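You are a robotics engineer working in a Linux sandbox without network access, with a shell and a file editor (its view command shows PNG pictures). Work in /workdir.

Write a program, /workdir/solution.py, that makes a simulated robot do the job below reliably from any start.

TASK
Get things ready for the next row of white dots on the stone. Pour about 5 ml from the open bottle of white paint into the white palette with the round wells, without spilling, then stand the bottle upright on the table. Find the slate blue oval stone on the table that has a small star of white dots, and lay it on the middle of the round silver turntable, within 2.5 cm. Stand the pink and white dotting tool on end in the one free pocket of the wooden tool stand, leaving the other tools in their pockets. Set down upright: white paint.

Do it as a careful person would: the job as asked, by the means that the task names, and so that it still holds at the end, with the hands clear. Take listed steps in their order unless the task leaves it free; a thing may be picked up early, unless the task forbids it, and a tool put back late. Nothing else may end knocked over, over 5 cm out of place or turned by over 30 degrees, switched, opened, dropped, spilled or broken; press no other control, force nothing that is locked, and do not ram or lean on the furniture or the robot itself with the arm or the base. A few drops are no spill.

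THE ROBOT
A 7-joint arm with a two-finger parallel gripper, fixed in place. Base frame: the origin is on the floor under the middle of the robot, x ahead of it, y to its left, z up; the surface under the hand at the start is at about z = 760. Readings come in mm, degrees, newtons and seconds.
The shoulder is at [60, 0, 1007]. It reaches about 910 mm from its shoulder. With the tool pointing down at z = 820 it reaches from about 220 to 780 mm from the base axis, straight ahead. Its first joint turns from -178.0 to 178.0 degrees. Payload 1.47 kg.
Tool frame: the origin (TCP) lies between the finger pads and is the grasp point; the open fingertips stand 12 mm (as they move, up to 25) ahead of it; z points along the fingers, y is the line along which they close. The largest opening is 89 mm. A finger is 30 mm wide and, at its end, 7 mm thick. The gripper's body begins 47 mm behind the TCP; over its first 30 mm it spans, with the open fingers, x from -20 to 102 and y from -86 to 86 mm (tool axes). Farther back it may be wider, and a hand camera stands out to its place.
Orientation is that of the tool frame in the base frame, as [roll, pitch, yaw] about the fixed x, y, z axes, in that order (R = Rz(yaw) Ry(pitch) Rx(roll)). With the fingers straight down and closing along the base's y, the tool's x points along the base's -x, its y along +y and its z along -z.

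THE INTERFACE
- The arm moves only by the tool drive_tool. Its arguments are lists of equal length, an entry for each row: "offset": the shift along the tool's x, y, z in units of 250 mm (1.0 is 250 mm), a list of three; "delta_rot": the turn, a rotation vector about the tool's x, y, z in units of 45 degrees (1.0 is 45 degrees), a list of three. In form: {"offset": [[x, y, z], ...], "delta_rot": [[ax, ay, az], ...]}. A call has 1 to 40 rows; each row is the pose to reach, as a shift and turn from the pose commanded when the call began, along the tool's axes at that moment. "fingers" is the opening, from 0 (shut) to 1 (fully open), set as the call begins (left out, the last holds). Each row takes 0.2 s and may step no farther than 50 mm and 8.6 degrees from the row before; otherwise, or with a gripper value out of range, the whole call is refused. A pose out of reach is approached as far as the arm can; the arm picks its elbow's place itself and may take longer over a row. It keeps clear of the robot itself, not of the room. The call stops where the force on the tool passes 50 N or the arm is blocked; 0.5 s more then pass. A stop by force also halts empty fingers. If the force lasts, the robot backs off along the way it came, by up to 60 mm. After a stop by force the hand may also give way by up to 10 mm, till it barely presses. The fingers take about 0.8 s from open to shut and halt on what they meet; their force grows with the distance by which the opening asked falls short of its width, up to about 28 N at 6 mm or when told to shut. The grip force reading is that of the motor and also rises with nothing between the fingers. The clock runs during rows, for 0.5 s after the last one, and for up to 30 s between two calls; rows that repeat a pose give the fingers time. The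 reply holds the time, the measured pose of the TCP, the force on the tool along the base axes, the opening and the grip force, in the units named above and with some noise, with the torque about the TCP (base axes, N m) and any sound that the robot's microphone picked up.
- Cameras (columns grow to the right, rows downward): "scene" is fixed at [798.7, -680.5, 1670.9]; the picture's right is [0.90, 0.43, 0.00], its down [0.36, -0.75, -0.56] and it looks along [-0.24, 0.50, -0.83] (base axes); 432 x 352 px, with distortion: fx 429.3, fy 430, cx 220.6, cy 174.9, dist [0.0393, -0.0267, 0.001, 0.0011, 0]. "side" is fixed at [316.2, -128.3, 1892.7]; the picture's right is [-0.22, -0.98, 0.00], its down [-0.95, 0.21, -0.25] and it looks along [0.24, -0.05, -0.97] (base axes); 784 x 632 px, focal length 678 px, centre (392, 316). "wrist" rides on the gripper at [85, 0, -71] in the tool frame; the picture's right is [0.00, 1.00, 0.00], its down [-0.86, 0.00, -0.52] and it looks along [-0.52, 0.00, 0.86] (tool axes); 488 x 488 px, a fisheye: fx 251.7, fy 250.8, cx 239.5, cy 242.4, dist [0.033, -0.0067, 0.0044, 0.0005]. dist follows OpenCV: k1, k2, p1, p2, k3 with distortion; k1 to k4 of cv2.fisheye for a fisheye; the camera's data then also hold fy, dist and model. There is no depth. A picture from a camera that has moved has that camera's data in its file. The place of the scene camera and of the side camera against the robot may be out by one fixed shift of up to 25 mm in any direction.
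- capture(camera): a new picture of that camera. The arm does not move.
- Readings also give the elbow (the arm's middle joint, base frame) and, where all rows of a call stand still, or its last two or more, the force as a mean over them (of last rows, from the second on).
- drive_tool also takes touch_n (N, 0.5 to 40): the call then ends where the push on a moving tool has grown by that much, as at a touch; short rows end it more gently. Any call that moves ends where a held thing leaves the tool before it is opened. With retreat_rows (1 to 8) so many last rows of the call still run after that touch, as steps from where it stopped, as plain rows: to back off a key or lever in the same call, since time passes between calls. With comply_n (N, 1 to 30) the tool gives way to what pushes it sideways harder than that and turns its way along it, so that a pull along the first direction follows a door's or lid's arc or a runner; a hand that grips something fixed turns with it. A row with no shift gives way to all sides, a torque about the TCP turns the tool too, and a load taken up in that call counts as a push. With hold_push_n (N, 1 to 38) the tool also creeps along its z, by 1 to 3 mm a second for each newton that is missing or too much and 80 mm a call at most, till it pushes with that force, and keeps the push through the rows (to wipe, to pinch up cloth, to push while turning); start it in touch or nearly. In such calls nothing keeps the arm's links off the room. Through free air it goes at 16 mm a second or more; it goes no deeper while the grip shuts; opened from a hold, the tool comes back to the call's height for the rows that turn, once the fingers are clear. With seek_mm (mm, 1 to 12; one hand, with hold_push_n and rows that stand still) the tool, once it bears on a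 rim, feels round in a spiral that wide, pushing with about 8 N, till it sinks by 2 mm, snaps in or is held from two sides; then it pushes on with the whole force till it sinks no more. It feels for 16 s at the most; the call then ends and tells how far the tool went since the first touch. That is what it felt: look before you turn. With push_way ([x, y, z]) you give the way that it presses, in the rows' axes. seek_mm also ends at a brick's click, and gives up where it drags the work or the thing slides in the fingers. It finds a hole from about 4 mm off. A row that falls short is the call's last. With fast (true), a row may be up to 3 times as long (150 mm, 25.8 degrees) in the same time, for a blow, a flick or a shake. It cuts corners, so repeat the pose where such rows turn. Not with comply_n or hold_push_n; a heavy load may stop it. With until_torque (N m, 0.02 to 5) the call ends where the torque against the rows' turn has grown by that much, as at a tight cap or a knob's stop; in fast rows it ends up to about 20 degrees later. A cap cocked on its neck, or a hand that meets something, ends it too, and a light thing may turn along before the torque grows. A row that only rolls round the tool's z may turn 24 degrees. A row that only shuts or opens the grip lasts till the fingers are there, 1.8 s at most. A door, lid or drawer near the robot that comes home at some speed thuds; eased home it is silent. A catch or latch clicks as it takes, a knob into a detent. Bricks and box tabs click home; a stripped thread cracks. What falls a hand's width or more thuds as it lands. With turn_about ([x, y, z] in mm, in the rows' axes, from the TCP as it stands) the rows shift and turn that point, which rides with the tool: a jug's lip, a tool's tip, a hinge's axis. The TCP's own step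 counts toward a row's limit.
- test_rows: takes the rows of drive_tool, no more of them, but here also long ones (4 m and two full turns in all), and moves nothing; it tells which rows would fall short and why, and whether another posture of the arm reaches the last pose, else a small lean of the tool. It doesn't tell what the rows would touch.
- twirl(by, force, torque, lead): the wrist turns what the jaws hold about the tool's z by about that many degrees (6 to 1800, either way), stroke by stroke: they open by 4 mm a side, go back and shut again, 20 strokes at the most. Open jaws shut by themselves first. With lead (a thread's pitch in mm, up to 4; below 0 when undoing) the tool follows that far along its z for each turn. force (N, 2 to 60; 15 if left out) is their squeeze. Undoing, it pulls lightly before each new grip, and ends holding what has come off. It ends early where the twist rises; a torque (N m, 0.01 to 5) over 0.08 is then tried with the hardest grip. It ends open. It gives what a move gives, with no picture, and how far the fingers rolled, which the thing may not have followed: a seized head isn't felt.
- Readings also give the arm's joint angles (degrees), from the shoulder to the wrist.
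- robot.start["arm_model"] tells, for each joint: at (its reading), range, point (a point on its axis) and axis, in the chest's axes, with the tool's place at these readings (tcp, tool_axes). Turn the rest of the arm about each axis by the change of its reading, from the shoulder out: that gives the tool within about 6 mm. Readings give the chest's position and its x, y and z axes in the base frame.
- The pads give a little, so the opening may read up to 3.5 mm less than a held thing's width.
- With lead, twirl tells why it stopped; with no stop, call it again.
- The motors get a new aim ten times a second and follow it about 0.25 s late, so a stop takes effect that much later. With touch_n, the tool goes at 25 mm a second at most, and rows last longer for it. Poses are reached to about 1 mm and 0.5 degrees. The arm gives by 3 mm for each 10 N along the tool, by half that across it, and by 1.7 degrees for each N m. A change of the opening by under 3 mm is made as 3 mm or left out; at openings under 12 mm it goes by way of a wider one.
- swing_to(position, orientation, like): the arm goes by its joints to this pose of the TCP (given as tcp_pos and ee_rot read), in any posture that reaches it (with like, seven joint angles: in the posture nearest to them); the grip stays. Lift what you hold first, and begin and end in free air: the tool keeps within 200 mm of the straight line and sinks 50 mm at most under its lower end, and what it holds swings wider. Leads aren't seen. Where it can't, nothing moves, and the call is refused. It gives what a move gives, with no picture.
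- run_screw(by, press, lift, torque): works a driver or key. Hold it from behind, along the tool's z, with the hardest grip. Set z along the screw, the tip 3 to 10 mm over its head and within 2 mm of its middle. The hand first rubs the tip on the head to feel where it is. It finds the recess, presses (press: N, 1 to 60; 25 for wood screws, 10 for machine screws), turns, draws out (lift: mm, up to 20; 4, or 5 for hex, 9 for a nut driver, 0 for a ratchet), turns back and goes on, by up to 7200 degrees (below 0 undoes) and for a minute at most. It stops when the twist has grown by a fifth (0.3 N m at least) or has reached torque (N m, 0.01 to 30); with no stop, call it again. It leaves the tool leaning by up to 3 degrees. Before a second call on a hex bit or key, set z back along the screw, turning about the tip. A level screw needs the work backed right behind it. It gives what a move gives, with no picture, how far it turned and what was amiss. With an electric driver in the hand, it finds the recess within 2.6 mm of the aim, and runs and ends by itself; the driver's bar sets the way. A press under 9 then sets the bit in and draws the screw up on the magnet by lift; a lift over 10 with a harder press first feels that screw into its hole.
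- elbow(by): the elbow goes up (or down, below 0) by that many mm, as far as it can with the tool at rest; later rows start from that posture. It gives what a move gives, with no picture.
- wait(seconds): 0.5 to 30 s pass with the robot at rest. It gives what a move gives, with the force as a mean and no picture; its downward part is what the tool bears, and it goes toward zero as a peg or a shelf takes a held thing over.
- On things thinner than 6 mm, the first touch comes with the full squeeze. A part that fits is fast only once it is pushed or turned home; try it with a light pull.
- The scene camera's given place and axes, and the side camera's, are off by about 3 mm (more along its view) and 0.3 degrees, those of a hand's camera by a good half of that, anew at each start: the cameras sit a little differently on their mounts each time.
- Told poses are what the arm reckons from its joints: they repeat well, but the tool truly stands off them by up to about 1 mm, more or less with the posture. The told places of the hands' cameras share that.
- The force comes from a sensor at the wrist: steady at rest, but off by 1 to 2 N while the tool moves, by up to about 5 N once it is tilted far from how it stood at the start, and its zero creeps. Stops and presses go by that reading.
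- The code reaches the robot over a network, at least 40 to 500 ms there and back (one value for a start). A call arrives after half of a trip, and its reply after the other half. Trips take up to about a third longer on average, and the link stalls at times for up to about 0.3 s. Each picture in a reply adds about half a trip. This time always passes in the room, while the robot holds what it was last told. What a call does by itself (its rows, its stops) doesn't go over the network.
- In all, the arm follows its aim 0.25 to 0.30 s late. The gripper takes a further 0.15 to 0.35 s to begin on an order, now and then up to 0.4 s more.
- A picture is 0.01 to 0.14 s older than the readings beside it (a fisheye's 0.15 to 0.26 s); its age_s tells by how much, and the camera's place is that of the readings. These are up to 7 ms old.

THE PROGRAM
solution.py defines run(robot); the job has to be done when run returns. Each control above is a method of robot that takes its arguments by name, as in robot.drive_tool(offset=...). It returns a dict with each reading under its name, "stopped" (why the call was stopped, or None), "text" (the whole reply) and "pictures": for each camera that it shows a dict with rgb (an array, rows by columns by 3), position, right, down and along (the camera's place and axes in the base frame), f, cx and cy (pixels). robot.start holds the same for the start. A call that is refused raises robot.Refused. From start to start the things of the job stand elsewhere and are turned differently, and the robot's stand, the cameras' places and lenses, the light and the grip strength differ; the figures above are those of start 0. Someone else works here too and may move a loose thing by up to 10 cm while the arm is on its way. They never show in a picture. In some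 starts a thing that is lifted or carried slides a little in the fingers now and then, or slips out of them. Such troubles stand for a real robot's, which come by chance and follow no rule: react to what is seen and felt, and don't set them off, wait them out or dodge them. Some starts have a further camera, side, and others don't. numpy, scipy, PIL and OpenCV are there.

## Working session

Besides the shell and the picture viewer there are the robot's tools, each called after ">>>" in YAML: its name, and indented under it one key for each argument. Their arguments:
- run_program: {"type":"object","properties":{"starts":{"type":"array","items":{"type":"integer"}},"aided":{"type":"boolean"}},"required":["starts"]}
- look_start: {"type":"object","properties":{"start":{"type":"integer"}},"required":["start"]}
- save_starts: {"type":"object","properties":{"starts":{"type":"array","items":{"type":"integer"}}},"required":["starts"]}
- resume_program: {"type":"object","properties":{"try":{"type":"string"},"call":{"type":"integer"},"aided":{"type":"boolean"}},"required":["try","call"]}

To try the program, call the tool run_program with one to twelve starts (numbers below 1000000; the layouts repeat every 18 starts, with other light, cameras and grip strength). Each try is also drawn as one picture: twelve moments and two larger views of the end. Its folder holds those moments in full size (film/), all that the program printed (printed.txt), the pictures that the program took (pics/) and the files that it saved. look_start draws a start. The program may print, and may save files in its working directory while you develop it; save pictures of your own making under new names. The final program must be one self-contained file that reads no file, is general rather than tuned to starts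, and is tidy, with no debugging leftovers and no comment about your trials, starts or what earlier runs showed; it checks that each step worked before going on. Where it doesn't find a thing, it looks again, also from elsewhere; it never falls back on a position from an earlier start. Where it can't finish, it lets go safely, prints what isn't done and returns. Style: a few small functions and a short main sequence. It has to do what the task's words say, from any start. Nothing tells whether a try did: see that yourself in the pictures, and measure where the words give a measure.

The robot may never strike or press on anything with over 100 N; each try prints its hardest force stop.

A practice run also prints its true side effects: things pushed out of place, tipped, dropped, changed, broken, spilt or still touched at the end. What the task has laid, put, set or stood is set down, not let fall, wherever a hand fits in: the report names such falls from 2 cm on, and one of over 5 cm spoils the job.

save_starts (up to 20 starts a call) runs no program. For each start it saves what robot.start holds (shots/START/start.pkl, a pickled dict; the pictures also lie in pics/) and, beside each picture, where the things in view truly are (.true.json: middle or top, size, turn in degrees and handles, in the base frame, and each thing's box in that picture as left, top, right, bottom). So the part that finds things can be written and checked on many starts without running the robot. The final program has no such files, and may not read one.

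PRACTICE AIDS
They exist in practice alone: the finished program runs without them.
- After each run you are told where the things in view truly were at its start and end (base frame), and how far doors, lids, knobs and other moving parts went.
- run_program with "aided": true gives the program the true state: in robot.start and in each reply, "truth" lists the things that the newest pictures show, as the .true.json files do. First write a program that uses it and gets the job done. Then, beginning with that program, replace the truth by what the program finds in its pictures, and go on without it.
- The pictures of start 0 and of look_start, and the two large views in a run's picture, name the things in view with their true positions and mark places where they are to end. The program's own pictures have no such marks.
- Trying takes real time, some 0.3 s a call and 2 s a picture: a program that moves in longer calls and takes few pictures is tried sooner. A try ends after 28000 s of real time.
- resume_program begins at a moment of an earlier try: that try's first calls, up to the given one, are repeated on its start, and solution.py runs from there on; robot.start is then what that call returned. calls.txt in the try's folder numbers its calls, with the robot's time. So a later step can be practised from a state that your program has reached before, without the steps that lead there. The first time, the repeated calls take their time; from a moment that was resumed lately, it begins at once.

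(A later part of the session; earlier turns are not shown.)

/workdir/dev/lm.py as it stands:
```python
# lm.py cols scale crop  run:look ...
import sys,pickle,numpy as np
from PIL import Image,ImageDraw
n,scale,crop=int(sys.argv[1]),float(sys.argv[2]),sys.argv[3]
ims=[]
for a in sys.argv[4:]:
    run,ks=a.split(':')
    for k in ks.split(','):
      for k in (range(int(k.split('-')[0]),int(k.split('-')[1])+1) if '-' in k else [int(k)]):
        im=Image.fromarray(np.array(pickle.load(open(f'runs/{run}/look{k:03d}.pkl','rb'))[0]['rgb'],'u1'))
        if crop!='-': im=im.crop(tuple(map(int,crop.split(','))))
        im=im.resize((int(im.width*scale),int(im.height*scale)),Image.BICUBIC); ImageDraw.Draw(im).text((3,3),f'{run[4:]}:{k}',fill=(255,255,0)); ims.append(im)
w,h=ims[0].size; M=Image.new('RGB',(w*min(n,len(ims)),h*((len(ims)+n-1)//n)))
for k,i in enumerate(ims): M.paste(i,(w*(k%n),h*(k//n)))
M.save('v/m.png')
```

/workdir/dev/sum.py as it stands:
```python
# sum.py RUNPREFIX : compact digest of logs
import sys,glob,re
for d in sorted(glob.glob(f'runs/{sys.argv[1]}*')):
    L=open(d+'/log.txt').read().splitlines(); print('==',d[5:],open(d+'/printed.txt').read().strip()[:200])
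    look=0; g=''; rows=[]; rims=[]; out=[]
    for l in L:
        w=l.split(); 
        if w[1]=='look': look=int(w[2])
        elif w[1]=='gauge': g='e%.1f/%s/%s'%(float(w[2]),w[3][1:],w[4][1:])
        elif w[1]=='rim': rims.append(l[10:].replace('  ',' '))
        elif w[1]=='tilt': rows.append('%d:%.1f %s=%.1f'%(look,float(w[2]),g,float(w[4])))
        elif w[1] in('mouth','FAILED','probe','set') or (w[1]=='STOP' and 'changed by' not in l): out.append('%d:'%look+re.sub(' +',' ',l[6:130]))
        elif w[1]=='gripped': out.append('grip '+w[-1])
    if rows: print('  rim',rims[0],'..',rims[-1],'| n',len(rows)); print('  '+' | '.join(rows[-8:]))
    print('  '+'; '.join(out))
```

>>> run_program:
  starts: [1008,1009,1010,1011,1012,1014,1015,1016,1017,1018,1019,1020]

```text
start 1008: the program ran to its end; ended at 228 s after 160 calls; force stops 0; side effects: none; picture: runs/032_start1008/film.png
truly, at the start (base frame, mm): white paint bottle middle [279.0, 112.0, 810.0], turned 57.0 degrees; paint palette middle [766.0, -8.0, 766.0], turned 37.0 degrees; craft table top [620.0, -150.0, 760.0], turned -90.0 degrees; slate blue oval stone middle [622.0, -18.0, 770.0], turned -87.0 degrees; turntable top top [580.0, -420.0, 793.0], turned -90.0 degrees; pink and white dotting tool middle [703.0, -206.0, 766.0], turned 4.0 degrees; free tool stand pocket top [862.0, -258.0, 768.0], turned -90.0 degrees; paint bottle cap middle [410.0, 100.0, 767.0], turned -90.0 degrees; blue paint pot middle [610.0, 100.0, 774.0], turned -90.0 degrees; small mixing cup middle [545.0, 195.0, 780.0], turned -90.0 degrees; pink pot lid middle [650.0, 185.0, 784.0], turned -90.0 degrees; paper towel middle [638.0, -138.0, 760.0], its own corners [[507.0, 10.0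, 760.0], [489.0, -269.0, 760.0], [769.0, -287.0, 760.0], [786.0, -7.0, 760.0]], 100% lying open; paint bottle cap middle [750.0, 140.0, 856.0], turned -105.0 degrees; pink paint pot middle [650.0, 185.0, 773.0], turned -90.0 degrees; wooden stirring stick middle [603.0, 270.0, 761.0], turned -94.0 degrees; bare oval cement stone middle [550.0, 310.0, 769.0], turned -102.0 degrees
truly, at the end (base frame, mm): white paint bottle middle [280.0, 111.0, 810.0], turned 56.0 degrees; paint palette middle [766.0, -8.0, 766.0], turned 37.0 degrees; craft table top [620.0, -150.0, 760.0], turned -90.0 degrees; slate blue oval stone middle [581.0, -422.0, 802.0], turned -128.0 degrees; turntable top top [580.0, -420.0, 793.0], turned -91.0 degrees; pink and white dotting tool middle [864.0, -258.0, 836.0], turned -3.0 degrees; free tool stand pocket top [862.0, -258.0, 768.0], turned -90.0 degrees; paint bottle cap middle [410.0, 100.0, 767.0], turned -90.0 degrees; small mixing cup middle [545.0, 195.0, 780.0], turned -90.0 degrees; blue paint pot middle [610.0, 100.0, 774.0], turned -90.0 degrees; pink pot lid middle [650.0, 185.0, 784.0], turned -90.0 degrees; paint bottle cap middle [750.0, 140.0, 856.0], turned -105.0 degrees; pink paint pot middle [650.0, 185.0, 773.0], turned -90.0 degrees; bare oval cement stone middle [550.0, 310.0, 769.0], turned -102.0 degrees; wooden stirring stick middle [603.0, 270.0, 761.0], turned -94.0 degrees; teal pot lid middle [665.0, 260.0, 784.0], turned -90.0 degrees
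truly, parts that move: dial turns from 0 (shut) to 355 (open) degrees: 0 at the start, 0 to 0 on the way, 0 at the end; left table drawer slides from 0 (shut) to 320 (open) mm: 0 at the start, 0 to 0 on the way, 0 at the end; work lamp head turns from -40 (shut) to 40 (open) degrees: -0 at the start, -0 to -0 on the way, -0 at the end; turntable plate turns from 0 (shut) to 360 (open) degrees: -0 at the start, -0.6 to -0 on the way, -0.6 at the end; swab box lid turns from 0 (shut) to 115 (open) degrees: -0 at the start, -0 to -0 on the way, -0 at the end

start 1009: the program ran to its end; ended at 240 s after 172 calls; force stops 0; side effects: none; picture: runs/032_start1009/film.png
truly, at the start (base frame, mm): white paint bottle middle [426.0, 222.0, 810.0], turned 106.0 degrees; paint palette middle [799.0, 203.0, 767.0], turned -121.0 degrees; craft table top [670.0, 100.0, 760.0], turned -90.0 degrees; slate blue oval stone middle [568.0, 198.0, 770.0], turned -87.0 degrees; turntable top top [630.0, -170.0, 793.0], turned -90.0 degrees; pink and white dotting tool middle [753.0, 44.0, 766.0], turned 4.0 degrees; free tool stand pocket top [912.0, -8.0, 768.0], turned -90.0 degrees; paint bottle cap middle [460.0, 350.0, 767.0], turned -90.0 degrees
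truly, at the end (base frame, mm): white paint bottle middle [426.0, 225.0, 810.0], turned 106.0 degrees; paint palette middle [799.0, 203.0, 767.0], turned -121.0 degrees; craft table top [670.0, 100.0, 760.0], turned -90.0 degrees; slate blue oval stone middle [630.0, -170.0, 802.0], turned -110.0 degrees; turntable top top [630.0, -170.0, 793.0], turned -90.0 degrees; pink and white dotting tool middle [913.0, -11.0, 836.0], turned -79.0 degrees; free tool stand pocket top [912.0, -8.0, 768.0], turned -90.0 degrees; paper towel middle [688.0, 112.0, 760.0], its own corners [[557.0, 260.0, 760.0], [540.0, -19.0, 760.0], [819.0, -37.0, 760.0], [837.0, 243.0, 760.0]], 100% lying open; turntable plate middle [630.0, -170.0, 788.0], turned to 0.2 degrees (shut 0.0, open 360.0); paint bottle cap middle [460.0, 350.0, 767.0], turned -90.0 degrees; cotton swab middle [691.0, -85.0, 762.0], turned -100.0 degrees
truly, parts that move: turntable plate turns from 0 (shut) to 360 (open) degrees: -0 at the start, -0 to 0.2 on the way, 0.2 at the end; work lamp head turns from -40 (shut) to 40 (open) degrees: -0 at the start, -0 to -0 on the way, -0 at the end

start 1010: the program ran to its end; ended at 444 s after 241 calls; force stops 0; side effects: none; picture: runs/032_start1010/film.png
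truly, at the start (base frame, mm): white paint bottle middle [261.0, 107.0, 810.0], turned 114.0 degrees; paint palette middle [711.0, 56.0, 767.0], turned -167.0 degrees; craft table top [620.0, -50.0, 760.0], turned -90.0 degrees; slate blue oval stone middle [511.0, -38.0, 770.0], turned -87.0 degrees; turntable top top [580.0, -320.0, 793.0], turned -90.0 degrees; pink and white dotting tool middle [703.0, -106.0, 766.0], turned 4.0 degrees; free tool stand pocket top [862.0, -158.0, 768.0], turned -90.0 degrees; turntable plate middle [580.0, -320.0, 788.0], turned to -0.0 degrees (shut 0.0, open 360.0); cotton swab middle [641.0, -235.0, 762.0], turned -100.0 degrees; cotton swab middle [663.0, -235.0, 762.0], turned -93.0 degrees; cotton swab middle [685.0, -235.0, 762.0], turned -86.0 degrees; paper towel middle [638.0, -38.0, 760.0], its own corners [[507.0, 111.0, 760.0], [489.0, -169.0, 760.0], [769.0, -187.0, 760.0], [787.0, 93.0, 760.0]], 100% lying open; black round stone middle [550.0, -480.0, 770.0], turned -82.0 degrees; rinsing water cup middle [750.0, -285.0, 798.0], turned -90.0 degrees
truly, at the end (base frame, mm): white paint bottle middle [260.0, 108.0, 810.0], turned 105.0 degrees; paint palette middle [712.0, 56.0, 767.0], turned -167.0 degrees; craft table top [620.0, -50.0, 760.0], turned -90.0 degrees; slate blue oval stone middle [579.0, -320.0, 802.0], turned -122.0 degrees; turntable top top [580.0, -320.0, 793.0], turned -89.0 degrees; pink and white dotting tool middle [861.0, -159.0, 836.0], turned -32.0 degrees; free tool stand pocket top [859.0, -158.0, 768.0], turned -91.0 degrees; paint bottle cap middle [410.0, 200.0, 767.0], turned -90.0 degrees; blue paint pot middle [610.0, 200.0, 774.0], turned -90.0 degrees; paper towel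 middle [638.0, -38.0, 760.0], its own corners [[507.0, 111.0, 760.0], [488.0, -168.0, 760.0], [768.0, -187.0, 760.0], [787.0, 92.0, 760.0]], 100% lying open; small mixing cup middle [545.0, 295.0, 780.0], turned -90.0 degrees; work lamp head middle [860.0, -3.0, 1171.0], turned to -0.0 degrees (shut -40.0, open 40.0); paint bottle cap middle [750.0, 240.0, 856.0], turned -105.0 degrees; pink pot lid middle [650.0, 285.0, 784.0], turned -90.0 degrees; pink paint pot middle [650.0, 285.0, 773.0], turned -90.0 degrees
truly, parts that move: turntable plate turns from 0 (shut) to 360 (open) degrees: -0 at the start, -0 to 1.2 on the way, 1.2 at the end; work lamp head turns from -40 (shut) to 40 (open) degrees: -0 at the start, -0 to -0 on the way, -0 at the end

start 1011: the program ran to its end; ended at 216 s after 161 calls; force stops 0; side effects: none; picture: runs/032_start1011/film.png
truly, at the start (base frame, mm): white paint bottle middle [285.0, 415.0, 810.0], turned -149.0 degrees; paint palette middle [731.0, 325.0, 767.0], turned -131.0 degrees; craft table top [620.0, 200.0, 760.0], turned -90.0 degrees; slate blue oval stone middle [530.0, 88.0, 770.0], turned -87.0 degrees; turntable top top [580.0, -70.0, 793.0], turned -90.0 degrees; pink and white dotting tool middle [703.0, 144.0, 766.0], turned 4.0 degrees; free tool stand pocket top [862.0, 92.0, 768.0], turned -90.0 degrees; black round stone middle [550.0, -230.0, 770.0], turned -82.0 degrees; turntable plate middle [580.0, -70.0, 788.0], turned to -0.0 degrees (shut 0.0, open 360.0); painting turntable middle [580.0, -70.0, 770.0], turned -90.0 degrees; teal oval stone middle [545.0, -330.0, 769.0], turned -10.0 degrees; varnish brush middle [625.0, -300.0, 765.0], turned 91.0 degrees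; right table drawer middle [419.0, -180.0, 659.0], slid to 0.0 (shut 0.0, open 320.0); cotton swab middle [641.0, 15.0, 762.0], turned -100.0 degrees
truly, at the end (base frame, mm): white paint bottle middle [287.0, 413.0, 810.0], turned -149.0 degrees; paint palette middle [730.0, 325.0, 767.0], turned -130.0 degrees; craft table top [620.0, 200.0, 760.0], turned -90.0 degrees; slate blue oval stone middle [581.0, -71.0, 802.0], turned -98.0 degrees; turntable top top [580.0, -70.0, 793.0], turned -90.0 degrees; pink and white dotting tool middle [864.0, 90.0, 836.0], turned -24.0 degrees; free tool stand pocket top [862.0, 92.0, 768.0], turned -90.0 degrees; turntable plate middle [580.0, -70.0, 788.0], turned to 0.1 degrees (shut 0.0, open 360.0); painting turntable middle [580.0, -70.0, 770.0], turned -90.0 degrees; cotton swab middle [641.0, 15.0, 762.0], turned -100.0 degrees; cotton swab middle [663.0, 15.0, 762.0], turned -93.0 degrees; paper towel middle [638.0, 212.0, 760.0], its own corners [[507.0, 360.0, 760.0], [490.0, 80.0, 760.0], [769.0, 63.0, 760.0], [786.0, 343.0, 760.0]], 100% lying open; cotton swab middle [685.0, 15.0, 762.0], turned -86.0 degrees; rinsing water cup middle [750.0, -35.0, 798.0], turned -90.0 degrees; work lamp head middle [860.0, 247.0, 1171.0], turned to -0.0 degrees (shut -40.0, open 40.0)
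truly, parts that move: turntable plate turns from 0 (shut) to 360 (open) degrees: -0 at the start, -0 to 0.1 on the way, 0.1 at the end; right table drawer slides from 0 (shut) to 320 (open) mm: 0 at the start, 0 to 0 on the way, 0 at the end; work lamp head turns from -40 (shut) to 40 (open) degrees: -0 at the start, -0 to -0 on the way, -0 at the end; left table drawer slides from 0 (shut) to 320 (open) mm: 0 at the start, 0 to 0 on the way, 0 at the end

start 1012: the program ran to its end; ended at 564 s after 290 calls; force stops 0; side effects: none; picture: runs/032_start1012/film.png
truly, at the start (base frame, mm): white paint bottle middle [335.0, 228.0, 810.0], turned -78.0 degrees; paint palette middle [725.0, 61.0, 767.0], turned 84.0 degrees; craft table top [620.0, -50.0, 760.0], turned -90.0 degrees; slate blue oval stone middle [531.0, -38.0, 770.0], turned -87.0 degrees; turntable top top [580.0, -320.0, 793.0], turned -90.0 degrees; pink and white dotting tool middle [703.0, -106.0, 766.0], turned 4.0 degrees; free tool stand pocket top [862.0, -158.0, 768.0], turned -90.0 degrees; paint bottle cap middle [410.0, 200.0, 767.0], turned -90.0 degrees; paper towel middle [638.0, -38.0, 760.0], its own corners [[507.0, 110.0, 760.0], [489.0, -169.0, 760.0], [769.0, -187.0, 760.0], [787.0, 93.0, 760.0]], 100% lying open
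truly, at the end (base frame, mm): white paint bottle middle [335.0, 229.0, 810.0], turned -79.0 degrees; paint palette middle [725.0, 56.0, 767.0], turned 84.0 degrees; craft table top [620.0, -50.0, 760.0], turned -90.0 degrees; slate blue oval stone middle [579.0, -321.0, 802.0], turned -121.0 degrees; turntable top top [580.0, -320.0, 793.0], turned -90.0 degrees; pink and white dotting tool middle [860.0, -160.0, 836.0], turned -77.0 degrees; free tool stand pocket top [858.0, -158.0, 768.0], turned -91.0 degrees; paint bottle cap middle [410.0, 200.0, 767.0], turned -90.0 degrees; blue paint pot middle [610.0, 200.0, 774.0], turned -90.0 degrees; paper towel middle [638.0, -42.0, 760.0], its own corners [[507.0, 107.0, 760.0], [489.0, -173.0, 760.0], [768.0, -191.0, 760.0], [787.0, 88.0, 760.0]], 100% lying open; small mixing cup middle [545.0, 295.0, 780.0], turned -90.0 degrees; work lamp head middle [860.0, -3.0, 1171.0], turned to -0.0 degrees (shut -40.0, open 40.0); paint bottle cap middle [750.0, 240.0, 856.0], turned -105.0 degrees; pink pot lid middle [650.0, 285.0, 784.0], turned -90.0 degrees; pink paint pot middle [650.0, 285.0, 773.0], turned -90.0 degrees
truly, parts that move: work lamp head turns from -40 (shut) to 40 (open) degrees: -0 at the start, -0 to -0 on the way, -0 at the end; turntable plate turns from 0 (shut) to 360 (open) degrees: -0 at the start, -0.1 to -0 on the way, 0 at the end

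start 1014: the program ran to its end; ended at 384 s after 227 calls; force stops 0; side effects: none; picture: runs/032_start1014/film.png
truly, at the start (base frame, mm): white paint bottle middle [238.0, 85.0, 810.0], turned 101.0 degrees; paint palette middle [752.0, 202.0, 767.0], turned -69.0 degrees; craft table top [620.0, 100.0, 760.0], turned -90.0 degrees; slate blue oval stone middle [517.0, 194.0, 770.0], turned -87.0 degrees; turntable top top [580.0, -170.0, 793.0], turned -90.0 degrees; pink and white dotting tool middle [703.0, 44.0, 766.0], turned 4.0 degrees; free tool stand pocket top [862.0, -8.0, 768.0], turned -90.0 degrees; black round stone middle [550.0, -330.0, 770.0], turned -82.0 degrees; teal oval stone middle [545.0, -430.0, 769.0], turned -10.0 degrees; turntable plate middle [580.0, -170.0, 788.0], turned to -0.0 degrees (shut 0.0, open 360.0); varnish brush middle [625.0, -400.0, 765.0], turned 91.0 degrees; painting turntable middle [580.0, -170.0, 770.0], turned -90.0 degrees; purple mandala stone middle [550.0, -555.0, 769.0], turned -100.0 degrees
truly, at the end (base frame, mm): white paint bottle middle [238.0, 83.0, 810.0], turned 101.0 degrees; paint palette middle [752.0, 202.0, 767.0], turned -69.0 degrees; craft table top [620.0, 100.0, 760.0], turned -90.0 degrees; slate blue oval stone middle [580.0, -171.0, 802.0], turned -108.0 degrees; turntable top top [580.0, -170.0, 793.0], turned -89.0 degrees; pink and white dotting tool middle [865.0, -10.0, 836.0], turned -31.0 degrees; free tool stand pocket top [863.0, -8.0, 768.0], turned -90.0 degrees; paper towel middle [638.0, 112.0, 760.0], its own corners [[507.0, 261.0, 760.0], [489.0, -19.0, 760.0], [768.0, -37.0, 760.0], [787.0, 243.0, 760.0]], 100% lying open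; turntable plate middle [580.0, -170.0, 788.0], turned to 0.8 degrees (shut 0.0, open 360.0); cotton swab middle [641.0, -85.0, 762.0], turned -100.0 degrees; work lamp head middle [860.0, 147.0, 1171.0], turned to -0.0 degrees (shut -40.0, open 40.0); cotton swab middle [663.0, -85.0, 762.0], turned -93.0 degrees; painting turntable middle [580.0, -170.0, 770.0], turned -90.0 degrees; paint bottle cap middle [410.0, 350.0, 767.0], turned -90.0 degrees; cotton swab middle [685.0, -85.0, 762.0], turned -86.0 degrees
truly, parts that move: turntable plate turns from 0 (shut) to 360 (open) degrees: -0 at the start, -0 to 0.9 on the way, 0.8 at the end; work lamp head turns from -40 (shut) to 40 (open) degrees: -0 at the start, -0 to -0 on the way, -0 at the end

start 1015: the program ran to its end; ended at 335 s after 158 calls; force stops 0; side effects: paint white tipped; spilled 5 ml or g; paint white was dropped, not set down; something was spilt; picture: runs/032_start1015/film.png
truly, at the start (base frame, mm): white paint bottle middle [434.0, 166.0, 810.0], turned 71.0 degrees; paint palette middle [618.0, 272.0, 767.0], turned 49.0 degrees; craft table top [620.0, 150.0, 760.0], turned -90.0 degrees; slate blue oval stone middle [766.0, 263.0, 770.0], turned -87.0 degrees; turntable top top [580.0, -120.0, 793.0], turned -90.0 degrees; pink and white dotting tool middle [703.0, 94.0, 766.0], turned 4.0 degrees; free tool stand pocket top [862.0, 42.0, 768.0], turned -90.0 degrees; paint bottle cap middle [410.0, 400.0, 767.0], turned -90.0 degrees; small mixing cup middle [545.0, 495.0, 780.0], turned -90.0 degrees; blue paint pot middle [610.0, 400.0, 774.0], turned -90.0 degrees; paper towel middle [638.0, 162.0, 760.0], its own corners [[507.0,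 310.0, 760.0], [489.0, 31.0, 760.0], [769.0, 13.0, 760.0], [787.0, 293.0, 760.0]], 100% lying open
truly, at the end (base frame, mm): white paint bottle middle [435.0, 107.0, 777.0], turned 9.0 degrees; paint palette middle [618.0, 272.0, 767.0], turned 49.0 degrees; craft table top [620.0, 150.0, 760.0], turned -90.0 degrees; slate blue oval stone middle [581.0, -121.0, 802.0], turned -103.0 degrees; turntable top top [580.0, -120.0, 793.0], turned -91.0 degrees; pink and white dotting tool middle [864.0, 41.0, 836.0], turned -13.0 degrees; free tool stand pocket top [862.0, 42.0, 768.0], turned -90.0 degrees; turntable plate middle [580.0, -120.0, 788.0], turned to -0.6 degrees (shut 0.0, open 360.0); paper towel middle [638.0, 162.0, 760.0], its own corners [[507.0, 310.0, 760.0], [489.0, 31.0, 760.0], [769.0, 13.0, 760.0], [787.0, 293.0, 760.0]], 100% lying open; cotton swab middle [641.0, -35.0, 762.0], turned -100.0 degrees; painting turntable middle [580.0, -120.0, 770.0], turned -90.0 degrees; cotton swab middle [663.0, -35.0, 762.0], turned -93.0 degrees; cotton swab middle [685.0, -35.0, 762.0], turned -86.0 degrees; work lamp head middle [860.0, 197.0, 1171.0], turned to -0.0 degrees (shut -40.0, open 40.0)
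truly, parts that move: turntable plate turns from 0 (shut) to 360 (open) degrees: -0 at the start, -1 to -0 on the way, -0.6 at the end; work lamp head turns from -40 (shut) to 40 (open) degrees: -0 at the start, -0 to -0 on the way, -0 at the end; left table drawer slides from 0 (shut) to 320 (open) mm: 0 at the start, 0 to 0 on the way, 0 at the end; dryer switch turns from -10 (shut) to 10 (open) degrees: -10 at the start, -10 to -10 on the way, -10 at the end; dryer drawer slides from 0 (shut) to 140 (open) mm: -0 at the start, -0 to -0 on the way, -0 at the end; dial turns from 0 (shut) to 355 (open) degrees: 0 at the start, 0 to 0 on the way, 0 at the end
Not done: pour_paint (the bottle was not found).

start 1016: the program ran to its end; ended at 211 s after 165 calls; force stops 0; side effects: none; picture: runs/032_start1016/film.png
truly, at the start (base frame, mm): white paint bottle middle [431.0, 351.0, 810.0], turned -100.0 degrees; paint palette middle [724.0, 189.0, 767.0], turned 112.0 degrees; craft table top [620.0, 150.0, 760.0], turned -90.0 degrees; slate blue oval stone middle [527.0, 163.0, 770.0], turned -87.0 degrees; turntable top top [580.0, -120.0, 793.0], turned -90.0 degrees; pink and white dotting tool middle [703.0, 94.0, 766.0], turned 4.0 degrees; free tool stand pocket top [862.0, 42.0, 768.0], turned -90.0 degrees; turntable plate middle [580.0, -120.0, 788.0], turned to -0.0 degrees (shut 0.0, open 360.0); painting turntable middle [580.0, -120.0, 770.0], turned -90.0 degrees; cotton swab middle [641.0, -35.0, 762.0], turned -100.0 degrees; black round stone middle [550.0, -280.0, 770.0], turned -82.0 degrees; cotton swab middle [663.0, -35.0, 762.0], turned -93.0 degrees; cotton swab middle [685.0, -35.0, 762.0], turned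 -86.0 degrees; rinsing water cup middle [750.0, -85.0, 798.0], turned -90.0 degrees; teal oval stone middle [545.0, -380.0, 769.0], turned -10.0 degrees; varnish brush middle [625.0, -350.0, 765.0], turned 91.0 degrees
truly, at the end (base frame, mm): white paint bottle middle [431.0, 350.0, 810.0], turned -100.0 degrees; paint palette middle [724.0, 189.0, 767.0], turned 112.0 degrees; craft table top [620.0, 150.0, 760.0], turned -90.0 degrees; slate blue oval stone middle [580.0, -119.0, 802.0], turned -103.0 degrees; turntable top top [580.0, -120.0, 793.0], turned -90.0 degrees; pink and white dotting tool middle [864.0, 40.0, 836.0], turned -45.0 degrees; free tool stand pocket top [862.0, 42.0, 768.0], turned -90.0 degrees; turntable plate middle [580.0, -120.0, 788.0], turned to 0.1 degrees (shut 0.0, open 360.0); paper towel middle [638.0, 162.0, 760.0], its own corners [[507.0, 310.0, 760.0], [490.0, 31.0, 760.0], [769.0, 13.0, 760.0], [787.0, 293.0, 760.0]], 100% lying open; cotton swab middle [641.0, -35.0, 762.0], turned -100.0 degrees; painting turntable middle [580.0, -120.0, 770.0], turned -90.0 degrees; cotton swab middle [663.0, -35.0, 762.0], turned -93.0 degrees; cotton swab middle [685.0, -35.0, 762.0], turned -86.0 degrees; work lamp head middle [860.0, 197.0, 1171.0], turned to -0.0 degrees (shut -40.0, open 40.0)
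truly, parts that move: turntable plate turns from 0 (shut) to 360 (open) degrees: -0 at the start, -0.1 to 0.1 on the way, 0.1 at the end; work lamp head turns from -40 (shut) to 40 (open) degrees: -0 at the start, -0 to -0 on the way, -0 at the end

start 1017: the program ran to its end; ended at 237 s after 151 calls; force stops 0; side effects: none; picture: runs/032_start1017/film.png
truly, at the start (base frame, mm): white paint bottle middle [461.0, 548.0, 810.0], turned 165.0 degrees; paint palette middle [542.0, 266.0, 767.0], turned -103.0 degrees; craft table top [620.0, 250.0, 760.0], turned -90.0 degrees; slate blue oval stone middle [521.0, 402.0, 769.0], turned -87.0 degrees; turntable top top [580.0, -20.0, 793.0], turned -90.0 degrees; pink and white dotting tool middle [703.0, 194.0, 766.0], turned 4.0 degrees; free tool stand pocket top [862.0, 142.0, 768.0], turned -90.0 degrees; turntable plate middle [580.0, -20.0, 788.0], turned to -0.0 degrees (shut 0.0, open 360.0); black round stone middle [550.0, -180.0, 770.0], turned -82.0 degrees; cotton swab middle [641.0, 65.0, 762.0], turned -100.0 degrees; cotton swab middle [663.0, 65.0, 762.0], turned -93.0 degrees; cotton swab middle [685.0, 65.0, 762.0], turned -86.0 degrees; teal oval stone middle [545.0, -280.0, 769.0], turned -10.0 degrees; varnish brush middle [625.0, -250.0, 765.0], turned 91.0 degrees; rinsing water cup middle [750.0, 15.0, 798.0], turned -90.0 degrees
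truly, at the end (base frame, mm): white paint bottle middle [462.0, 547.0, 810.0], turned 166.0 degrees; paint palette middle [542.0, 267.0, 767.0], turned -103.0 degrees; craft table top [620.0, 250.0, 760.0], turned -90.0 degrees; slate blue oval stone middle [581.0, -19.0, 802.0], turned -91.0 degrees; turntable top top [580.0, -20.0, 793.0], turned -90.0 degrees; pink and white dotting tool middle [864.0, 140.0, 836.0], turned -37.0 degrees; free tool stand pocket top [862.0, 142.0, 768.0], turned -90.0 degrees; turntable plate middle [580.0, -20.0, 788.0], turned to -0.5 degrees (shut 0.0, open 360.0); cotton swab middle [641.0, 65.0, 762.0], turned -100.0 degrees; cotton swab middle [663.0, 65.0, 762.0], turned -93.0 degrees; cotton swab middle [685.0, 65.0, 762.0], turned -86.0 degrees; black round stone middle [550.0, -180.0, 770.0], turned -82.0 degrees; rinsing water cup middle [750.0, 15.0, 798.0], turned -90.0 degrees; paper towel middle [638.0, 262.0, 760.0], its own corners [[507.0, 411.0, 760.0], [489.0, 131.0, 760.0], [769.0, 113.0, 760.0], [787.0, 393.0, 760.0]], 100% lying open
truly, parts that move: turntable plate turns from 0 (shut) to 360 (open) degrees: -0 at the start, -0.6 to -0 on the way, -0.5 at the end
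Not done: pour_paint (the paint is poured, but the bottle does not stand upright).

start 1018: the program ran to its end; ended at 213 s after 169 calls; force stops 0; side effects: none; picture: runs/032_start1018/film.png
truly, at the start (base frame, mm): white paint bottle middle [362.0, 393.0, 810.0], turned -125.0 degrees; paint palette middle [553.0, 381.0, 767.0], turned 21.0 degrees; craft table top [620.0, 250.0, 760.0], turned -90.0 degrees; slate blue oval stone middle [553.0, 149.0, 770.0], turned -87.0 degrees; turntable top top [580.0, -20.0, 793.0], turned -90.0 degrees; pink and white dotting tool middle [703.0, 194.0, 766.0], turned 4.0 degrees; free tool stand pocket top [862.0, 142.0, 768.0], turned -90.0 degrees; paint bottle cap middle [410.0, 500.0, 767.0], turned -90.0 degrees; small mixing cup middle [545.0, 595.0, 780.0], turned -90.0 degrees; blue paint pot middle [610.0, 500.0, 774.0], turned -90.0 degrees; paper towel middle [638.0, 262.0, 760.0], its own corners [[507.0, 410.0, 760.0], [490.0, 131.0, 760.0], [769.0, 113.0, 760.0], [787.0, 393.0, 760.0]], 100% lying open
truly, at the end (base frame, mm): white paint bottle middle [363.0, 392.0, 810.0], turned -124.0 degrees; paint palette middle [553.0, 380.0, 767.0], turned 21.0 degrees; craft table top [620.0, 250.0, 760.0], turned -90.0 degrees; slate blue oval stone middle [581.0, -19.0, 802.0], turned -92.0 degrees; turntable top top [580.0, -20.0, 793.0], turned -90.0 degrees; pink and white dotting tool middle [864.0, 141.0, 836.0], turned -19.0 degrees; free tool stand pocket top [862.0, 142.0, 768.0], turned -90.0 degrees; turntable plate middle [580.0, -20.0, 788.0], turned to 0.5 degrees (shut 0.0, open 360.0); painting turntable middle [580.0, -20.0, 770.0], turned -90.0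 degrees; cotton swab middle [641.0, 65.0, 762.0], turned -100.0 degrees; cotton swab middle [663.0, 65.0, 762.0], turned -93.0 degrees; cotton swab middle [685.0, 65.0, 762.0], turned -86.0 degrees; black round stone middle [550.0, -180.0, 770.0], turned -82.0 degrees; rinsing water cup middle [750.0, 15.0, 798.0], turned -90.0 degrees; paper towel middle [638.0, 262.0, 760.0], its own corners [[507.0, 410.0, 760.0], [489.0, 131.0, 760.0], [768.0, 113.0, 760.0], [787.0, 392.0, 760.0]], 100% lying open
truly, parts that move: turntable plate turns from 0 (shut) to 360 (open) degrees: -0 at the start, -0 to 0.5 on the way, 0.5 at the end

start 1019: the program ran to its end; ended at 221 s after 144 calls; force stops 0; side effects: none; picture: runs/032_start1019/film.png
truly, at the start (base frame, mm): white paint bottle middle [428.0, 313.0, 810.0], turned -76.0 degrees; paint palette middle [576.0, 287.0, 767.0], turned -101.0 degrees; craft table top [620.0, 200.0, 760.0], turned -90.0 degrees; slate blue oval stone middle [780.0, 261.0, 769.0], turned -87.0 degrees; turntable top top [580.0, -70.0, 793.0], turned -90.0 degrees; pink and white dotting tool middle [703.0, 144.0, 766.0], turned 4.0 degrees; free tool stand pocket top [862.0, 92.0, 768.0], turned -90.0 degrees; turntable plate middle [580.0, -70.0, 788.0], turned to -0.0 degrees (shut 0.0, open 360.0); cotton swab middle [641.0, 15.0, 762.0], turned -100.0 degrees; cotton swab middle [663.0, 15.0, 762.0], turned -93.0 degrees; paper towel middle [638.0, 212.0, 760.0], its own corners [[507.0, 360.0, 760.0], [490.0, 81.0, 760.0], [769.0, 63.0, 760.0], [787.0, 343.0, 760.0]], 100% lying open; cotton swab middle [685.0, 15.0, 762.0], turned -86.0 degrees; rinsing water cup middle [750.0, -35.0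, 798.0], turned -90.0 degrees; black round stone middle [550.0, -230.0, 770.0], turned -82.0 degrees; paint bottle cap middle [410.0, 450.0, 767.0], turned -90.0 degrees
truly, at the end (base frame, mm): white paint bottle middle [429.0, 306.0, 810.0], turned -66.0 degrees; paint palette middle [576.0, 287.0, 767.0], turned -101.0 degrees; craft table top [620.0, 200.0, 760.0], turned -90.0 degrees; slate blue oval stone middle [581.0, -69.0, 802.0], turned -97.0 degrees; turntable top top [580.0, -70.0, 793.0], turned -90.0 degrees; pink and white dotting tool middle [864.0, 91.0, 836.0], turned -14.0 degrees; free tool stand pocket top [862.0, 92.0, 768.0], turned -90.0 degrees; turntable plate middle [580.0, -70.0, 788.0], turned to 0.2 degrees (shut 0.0, open 360.0); cotton swab middle [641.0, 15.0, 762.0], turned -100.0 degrees; cotton swab middle [663.0, 15.0, 762.0], turned -93.0 degrees; paper towel middle [638.0, 212.0, 760.0], its own corners [[507.0, 360.0, 760.0], [490.0, 81.0, 760.0], [769.0, 64.0, 760.0], [786.0, 343.0, 760.0]], 100% lying open; cotton swab middle [685.0, 15.0, 762.0], turned -86.0 degrees; rinsing water cup middle [750.0, -35.0, 798.0], turned -90.0 degrees; work lamp head middle [860.0, 247.0, 1171.0], turned to -0.0 degrees (shut -40.0, open 40.0)
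truly, parts that move: turntable plate turns from 0 (shut) to 360 (open) degrees: -0 at the start, -0.1 to 0.2 on the way, 0.2 at the end; work lamp head turns from -40 (shut) to 40 (open) degrees: -0 at the start, -0 to -0 on the way, -0 at the end
Not done: pour_paint (the paint is poured, but the bottle does not stand upright).

start 1020: the program ran to its end; ended at 212 s after 162 calls; force stops 0; side effects: none; picture: runs/032_start1020/film.png
truly, at the start (base frame, mm): white paint bottle middle [292.0, 279.0, 810.0], turned 158.0 degrees; paint palette middle [670.0, 258.0, 767.0], turned -58.0 degrees; craft table top [620.0, 150.0, 760.0], turned -90.0 degrees; slate blue oval stone middle [511.0, 77.0, 770.0], turned -87.0 degrees; turntable top top [580.0, -120.0, 793.0], turned -90.0 degrees; pink and white dotting tool middle [703.0, 94.0, 766.0], turned 4.0 degrees; free tool stand pocket top [862.0, 42.0, 768.0], turned -90.0 degrees; turntable plate middle [580.0, -120.0, 788.0], turned to -0.0 degrees (shut 0.0, open 360.0); black round stone middle [550.0, -280.0, 770.0], turned -82.0 degrees; cotton swab middle [641.0, -35.0, 762.0], turned -100.0 degrees; cotton swab middle [663.0, -35.0, 762.0], turned -93.0 degrees; teal oval stone middle [545.0, -380.0, 769.0], turned -10.0 degrees
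truly, at the end (base frame, mm): white paint bottle middle [293.0, 277.0, 810.0], turned 158.0 degrees; paint palette middle [670.0, 258.0, 767.0], turned -58.0 degrees; craft table top [620.0, 150.0, 760.0], turned -90.0 degrees; slate blue oval stone middle [579.0, -119.0, 802.0], turned -103.0 degrees; turntable top top [580.0, -120.0, 793.0], turned -90.0 degrees; pink and white dotting tool middle [864.0, 42.0, 836.0], turned -13.0 degrees; free tool stand pocket top [862.0, 42.0, 768.0], turned -90.0 degrees; turntable plate middle [580.0, -120.0, 788.0], turned to 0.0 degrees (shut 0.0, open 360.0); paper towel middle [638.0, 162.0, 760.0], its own corners [[507.0, 310.0, 760.0], [490.0, 31.0, 760.0], [769.0, 13.0, 760.0], [787.0, 293.0, 760.0]], 100% lying open; cotton swab middle [641.0, -35.0, 762.0], turned -100.0 degrees; cotton swab middle [663.0, -35.0, 762.0], turned -93.0 degrees; cotton swab middle [685.0, -35.0, 762.0], turned -86.0 degrees; work lamp head middle [860.0, 197.0, 1171.0], turned to -0.0 degrees (shut -40.0, open 40.0)
truly, parts that move: turntable plate turns from 0 (shut) to 360 (open) degrees: -0 at the start, -0.1 to -0 on the way, 0 at the end; work lamp head turns from -40 (shut) to 40 (open) degrees: -0 at the start, -0 to -0 on the way, -0 at the end
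```

```bash
cd /workdir; sed -i 's/rows\[-8:\]/rows[-5:]/' dev/sum.py; python dev/sum.py 032 | cut -c1-1500
```

```text
== 032_start1008 
  rim [0.85 0.8 0. ] 0.76 .. [-0.15 0.76 0. ] 0.87 | n 36
  39:89.5 e8.0/.86/.40=0.0 | 40:89.9 e8.0/.88/.45=0.0 | 41:90.4 e8.0/.86/.63=0.0 | 42:90.8 e13.0/.79/.93=2.5 | 43:90.8 e15.7/.71/.93=5.0
  5:mouth [-0.61 -0.27 -0.01] 0.99; 7:mouth [-1.18 -1.18 0.37] 0.82; 44:mouth [-0.22 -0.15 -0.58] 0.98; 44:set down [ 0.12 0.08 -0.92]; grip 52.80; 50:set down [0.8 0.18 0.96]; grip 9.40; 58:probe [0. 0. 0.] True -44.68 [ 0.5 -0.2 0.8]
== 032_start1009 
  rim [ 0.63 -0.14 0. ] 0.88 .. [0.9 0.25 0. ] 0.83 | n 38
  45:90.4 e11.1/.87/.69=2.2 | 46:90.4 e12.2/.83/.86=3.0 | 47:90.4 e12.9/.88/.81=3.5 | 48:90.8 e13.6/.82/.86=4.0 | 49:90.8 e14.2/.74/.88=4.6
  9:mouth [1.34 0.18 0.27] 0.99; 11:mouth [ 0.44 -0.73 1.64] 0.95; 50:mouth [1.15 0.11 0.24] 0.99; 50:set down [0.77 0.25 0.27]; grip 52.70; 56:set down [ 0.29 -0.25 3.59]; grip 9.70; 64:probe [0. 0. 0.] True -45.54 [-0.2 0.2 0.9]
== 032_start1010 
  rim [ 0.01 -0.61 0. ] 0.90 .. [-0.48 0.09 0. ] 0.66 | n 44
  47:93.1 e8.0/.44/.44=0.0 | 48:93.5 e8.0/.44/.41=0.0 | 49:94.0 e9.3/.93/.65=0.0 | 50:94.4 e12.9/.90/.92=2.5 | 51:94.4 e16.3/.77/.95=5.0
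  5:mouth [-0.1 0.21 -0.53] 0.99; 7:mouth [ 1.71 -0.66 0.09] 0.85; 52:mouth [1.52 0.14 0.17] 0.99; 52:set down [0.12 0.11 0.34]; grip 52.80; 58:set down [-0.07 -0.53 0.62]; grip 9.60; 66:probe [0. 0. 0.] True -26.46 [ 0.4 -0.6 0.6]; 67:probe [-3.23 2.35 0. ] True -26.56 [-0.1 0.3 -0.3]; 68:probe [ 3.23 -2.35 0. ] True -17.26 [-0.2 0. 0.5]; 69:probe [2.35 3.23 0. ] True -17.46 [0. 0.1 1.2]; 70:probe [-2.35 -3.23 0. ] True -17.36 [-0.2 -0.1 1. ]; 71:probe [-7.28 5.3 0. ] True -17.26 [-0.1 0. 0.8]; 72:probe [ 7.28 -5.3 0. ] True -0.86 [ 0.3 -0.2 1.7]; 73:probe [-11.32 8.24 0. ] True -0.66 [-0.4 0.4 0.8]; 74:probe [11.32 -8.24 0. ] True -0.86 [ 0.3 -0.5 1. ]; 75:FAILED the tool does not find the pocket; 75:set down [-0.1 -0.4 -0.7]; grip 9.60; 82:probe [0. 0. 0.] True -45.09 [0.4 0.3 0.9]
== 032_start1011 
  rim [1.8 1.14 0. ] 0.89 .. [1.25 1.21 0. ] 0.81 | n 37
  40:89.9 e10.8/.98/.67=1.2 | 41:89.9 e12.7/.83/.64=2.6 | 42:89.9 e12.9/.93/.94=3.5 | 43:89.9 e13.8/.90/.89=4.2 | 44:89.9 e15.1/.97/.90=5.5
  5:mouth [-1.08 -0.15 0.5 ] 0.94; 7:mouth [-0.79 -0.45 -0.9 ] 0.85; 45:mouth [-1.06 0.38 0.08] 0.90; 45:set down [0.53 0.2 1.47]; grip 52.80; 51:set down [ 0.34 -0.43 0.82]; grip 9.60; 59:probe [0. 0. 0.] True -45.65 [0.2 0.2 1.2]
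== 032_start1012 
  rim [0.82 0.58 0. ] 0.81 .. [0.41 0.36 0. ] 0.82 | n 36
  39:89.5 e12.2/.95/.79=3.0 | 40:89.5 e13.3/.81/.83=3.7 | 41:89.5 e13.9/.42/.24=4.0 | 42:89.9 e15.6/.55/.23=4.3 | 43:90.4 e16.0/.64/.20=4.6
  5:mouth [ 1.09 0.29 -0.16] 0.99; 7:mouth [ 0.2 -0.61 1.29] 0.79; 44:mouth [0.73 0.18 0.35] 0.99; 44:set down [ 0.02 -0.06 0.53]; grip 52.80; 50:set down [-0.06 -0.05 0.92]; grip 9.60; 58:probe [0. 0. 0.] True -25.42 [-0.1 0.3 0.8]; 59:probe [-3.23 2.36 0. ] True -25.42 [0.2 0.1 0.9]; 60:probe [ 3.23 -2.36 0. ] True -16.32 [ 0.1 -0.4 0.7]; 61:probe [2.36 3.23 0. ] True -16.52 [0.2 0.3 0.9]; 62:probe [-2.36 -3.23 0. ] True -16.52 [0.1 0.1 0.9]; 63:probe [-7.27 5.31 0. ] True -16.72 [0. 0.1 0.7]; 64:probe [ 7.27 -5.31 0. ] True -0.12 [-0.1 -0.1 0.8]; 65:probe [-11.3 8.26 0. ] True -0.12 [0. 0.2 0.9]; 66:probe [11.3 -8.26 0. ] True -0.22 [0.1 0.2 0.9]; 67:FAILED the tool does not find the pocket; 67:set down [0.4 0.4 0. ]; grip 9.60; 74:probe [0. 0. 0.] True -26.19 [ 0. -0.3 0.8]; 75:probe [-3.23 2.36 0. ] True -26.39 [0. 0. 1.2]; 76:probe [ 3.23 -2.36 0. ] True -17.29 [0.1 0. 0.5]; 77:probe [2.36 3.23 0. ] True -17.39 [0.2 0.4 0.5]; 78:probe [-2.36 -3.23 0. ] True -17.19 [0.1 0. 1.1]; 79:probe [-7.27 5.31 0. ] True -17.39 [ 0.1 -0.2 0.9]; 80:probe [ 7.27 -5.31 0. ] True -0.99 [0.3 0. 1.3]; 81:probe [-11.3 8.26 0. ] True -0.99 [ 0.4 -0.5 0.8]; 82:probe [11.3 -8.26 0. ] True -0.79 [-0.1 -0.4 1.1]; 83:FAILED the tool does not find the pocket; 83:set down [ 0.4 0.3 -0.1]; grip 9.60; 90:probe [0. 0. 0.] True -44.87 [-0.2 0.2 0.6]
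== 032_start1014 
  rim [0.07 1.67 0. ] 0.87 .. [-0.84 2.68 0. ] 0.68 | n 35
  40:88.6 e11.5/.95/.82=2.6 | 41:88.6 e13.3/.94/.85=3.7 | 42:88.6 e13.4/.92/.83=4.0 | 43:89.0 e14.0/.90/.88=4.4 | 44:89.5 e15.0/.79/.97=5.4
  7:mouth [-0.09 0.16 0.07] 0.99; 9:mouth [-0.87 -0.28 0.69] 0.94; 45:mouth [-0.04 0.3 -0.16] 0.99; 45:set down [ 0.11 -0.79 -0.08]; grip 52.80; 51:set down [ 0.56 -0.37 1.32]; grip 9.70; 59:probe [0. 0. 0.] True -28.01 [ 0.1 -0.1 1. ]; 60:probe [-3.61 1.73 0. ] True -28.31 [0.1 0.1 0.7]; 61:probe [ 3.61 -1.73 0. ] True -19.01 [-0.1 0.1 0.8]; 62:probe [1.73 3.61 0. ] True -28.21 [ 0. -0.3 1.1]; 63:probe [-1.73 -3.61 0. ] True -19.11 [0.1 0.1 0.8]; 64:probe [-8.11 3.9 0. ] True -2.51 [0.1 0.2 1.3]; 65:probe [ 8.11 -3.9 0. ] True -2.51 [-0.1 0. 0.7]; 66:probe [-12.62 6.06 0. ] True -2.71 [0. 0. 0.9]; 67:probe [12.62 -6.06 0. ] True -2.61 [ 0.2 -0.2 0.9]; 68:FAILED the tool does not find the pocket; 68:set down [ 0.9 -0.3 -0.6]; grip 9.70; 75:probe [0. 0. 0.] True -45.98 [-0.4 -0.1 0.9]
== 032_start1015 Not done: pour_paint (the bottle was not found).
  4:STOP stopped in row 8: the held thing left the tool; the commanded pose is [0.1, -0.2, 0.0] 6.80; 4:FAILED the fingers have lost their hold; 17:FAILED the bottle was not found; 30:FAILED the bottle was not found; 43:FAILED the bottle was not found; grip 52.90; 48:set down [0.07 0.03 1. ]; grip 9.70; 56:probe [0. 0. 0.] True -44.84 [0. 0.1 1.3]
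== 032_start1016 
  rim [0.63 0.43 0. ] 0.87 .. [0.31 1.48 0. ] 0.71 | n 39
  42:90.8 e11.0/.93/.69=2.2 | 43:90.8 e12.7/.97/.83=3.3 | 44:90.8 e12.9/.93/.92=3.6 | 45:91.3 e13.4/.92/.96=3.9 | 46:91.7 e14.6/.88/.95=5.0
  5:mouth [ 0.17 -0.12 -0.24] 1.00; 7:mouth [-0.46 -0.88 0.56] 0.91; 47:mouth [-0.12 -0.12 -0.26] 0.99; 47:set down [-0.23 0.01 -0.08]; grip 52.80; 53:set down [0.58 0.01 1.02]; grip 9.60; 61:probe [0. 0. 0.] True -45.71 [0. 0.1 0.7]
== 032_start1017 Not done: pour_paint (the paint is poured, but the bottle does not stand upright).
  rim [ 0.53 -0.07 0. ] 0.85 .. [ 0.66 -0.1  0. ] 0.96 | n 28
  34:85.9 e11.4/.95/.78=2.5 | 35:85.9 e12.9/.96/.92=3.5 | 36:85.9 e12.8/.93/.84=3.8 | 37:86.3 e13.6/.92/.94=4.1 | 38:86.8 e14.9/.99/.98=5.3
  8:mouth [-0.08 0.3 0.35] 0.99; 10:mouth [-0.76 -0.22 1.36] 0.90; 39:mouth [ 0.16 0.27 -0.03] 0.99; 39:set down [0.32 0.72 0.38]; 40:FAILED the paint is poured, but the bottle does not stand upright; grip 52.80; 46:set down [0.4 0.58 1.71]; grip 9.70; 54:probe [0. 0. 0.] True -44.51 [0.3 0.7 1.2]
== 032_start1018 
  rim [0.39 1.16 0. ] 0.62 .. [0.84 0.45 0. ] 0.72 | n 40
  44:90.4 e11.1/.95/.62=1.3 | 45:90.4 e12.6/.93/.78=3.3 | 46:90.4 e12.8/.92/.78=3.6 | 47:90.8 e13.2/.92/.88=3.9 | 48:91.3 e14.2/.86/.81=4.6
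  6:mouth [-0.54 0.26 0.08] 1.00; 8:mouth [-3.79 -0.18 5.12] 0.61; 49:mouth [-0.6 0.06 0.24] 0.99; 49:set down [0.05 0.39 0.17]; grip 52.80; 55:set down [ 0.54 -0.13 1.12]; grip 9.60; 63:probe [0. 0. 0.] True -45.18 [-0.2 0.1 0.5]
== 032_start1019 Not done: pour_paint (the paint is poured, but the bottle does not stand upright).
  rim [ 0.31 -0.81 0. ] 0.88 .. [ 0.67 -0.9  0. ] 0.94 | n 28
  31:85.4 e11.9/.97/.85=2.9 | 32:85.4 e12.4/.97/.93=3.1 | 33:85.9 e12.5/.96/.90=3.2 | 34:86.3 e13.4/.98/.88=3.8 | 35:86.3 e14.8/.95/.98=5.2
  5:mouth [-0.62 0.19 0.93] 0.99; 7:mouth [-1.37 -0.59 1.7 ] 0.67; 36:mouth [-2.72 -0.09 0.91] 0.99; 36:set down [-0.41 -0.22 2.01]; 37:FAILED the paint is poured, but the bottle does not stand upright; grip 52.60; 42:set down [0.47 0.04 1.2 ]; grip 9.80; 50:probe [0. 0. 0.] True -45.28 [-0.4 -0.3 0.9]
== 032_start1020 
  rim [ 1.53 -0.44 0. ] 0.90 .. [1.3 0.21 0. ] 0.84 | n 36
  40:89.5 e11.4/.90/.75=2.5 | 41:89.5 e12.6/.90/.75=3.3 | 42:89.5 e12.6/.83/.87=3.3 | 43:89.9 e13.7/.88/.96=4.1 | 44:89.9 e14.8/.85/.94=5.2
  6:mouth [-1.65 -0.16 1.85] 0.84; 8:mouth [-0.56 -0.55 -0.4 ] 0.84; 45:mouth [-1.82 -0.31 1.65] 0.83; 45:set down [-0.07 0.39 2.99]; grip 52.70; 51:set down [-0.11 0.12 1.12]; grip 9.50; 59:probe [0. 0. 0.] True -45.85 [ 0. -0.1 1. ]
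```

```bash
cd /workdir; head -12 runs/032_start1015/log.txt | cut -c1-200; head -22 runs/032_start1015/calls.txt | tr '\n' ';'; ls runs/032_start1015/film; head -9 runs/032_start1016/log.txt | cut -c1-200; python dev/lm.py 4 0.8 - 032_start1015:4,5 032_start1017:40 032_start1019:36,37 032_start1016:48 032_start1020:45,46
```

```text
  7.2 look 1 [  8. -31.   2. 131.   1.  60.  -1.] 88.90
 11.6 look 2 [ 16.  12.  11. 120.  -5.  23.   4.] 88.90
 11.6 palette (array([632.43, 288.34, 772.5 ]), 48.6)
 16.3 look 3 [ 27. -40.  12. 131.   9.  81. -10.] 88.90
 24.4 look 4 [ -23.   11.   15.  134.   63.   81. -145.] 88.90
 24.4 bottle (array([433.9 , 165.75, 860.  ]), 0.0)
 35.6 STOP stopped in row 8: the held thing left the tool; the commanded pose is  [0.1, -0.2, 0.0] 6.80
 35.6 FAILED the fingers have lost their hold
 45.6 look 5 [ 10. -31.   0. 130.   0.  60.  -0.] 88.90
 50.0 look 6 [ 18.  12.   9. 120.  -6.  23.   4.] 88.90
 50.0 palette (array([631.93, 288.02, 772.5 ]), 48.9)
 54.6 look 7 [ 26. -40.  12. 131.   9.  81. -10.] 88.90
1 3.6 s swing_to;2 4.9 s drive_tool;3 5.4 s capture;4 7.2 s drive_tool;5 7.7 s capture;6 11.6 s drive_tool;7 12.0 s capture;8 16.3 s drive_tool;9 16.7 s capture;10 22.0 s swing_to;11 24.4 s drive_tool;12 24.9 s capture;13 26.8 s drive_tool;14 30.8 s drive_tool;15 33.3 s drive_tool;16 35.6 s drive_tool;17 38.0 s drive_tool;18 41.7 s swing_to;19 44.0 s drive_tool;20 45.6 s drive_tool;21 46.0 s capture;22 50.0 s drive_tool;00_0s.png
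01_17s.png
02_44s.png
03_63s.png
04_87s.png
05_106s.png
06_138s.png
07_167s.png
08_202s.png
09_238s.png
10_298s.png
11_335s.png
  6.4 look 1 [ 10. -31.   0. 130.   0.  61.  -0.] 88.80
  9.9 look 2 [ 14.  21.   4. 108.  -3.  26.   2.] 88.80
  9.9 palette (array([716.37, 209.52, 772.5 ]), 111.7)
 14.1 look 3 [ 26. -40.  12. 131.  10.  81. -10.] 88.80
 18.7 look 4 [  62.   22.  -47.  128.   90.   84. -142.] 88.80
 18.7 bottle (array([431.77, 350.59, 860.  ]), 0.0)
 27.7 look 5 [  62.   19.  -47.  127.   88.   84. -139.] 33.50
 27.7 mouth [ 0.17 -0.12 -0.24] 1.00
 31.4 look 6 [  50.   44.  -61.  101.   80.   53. -129.] 33.50
```

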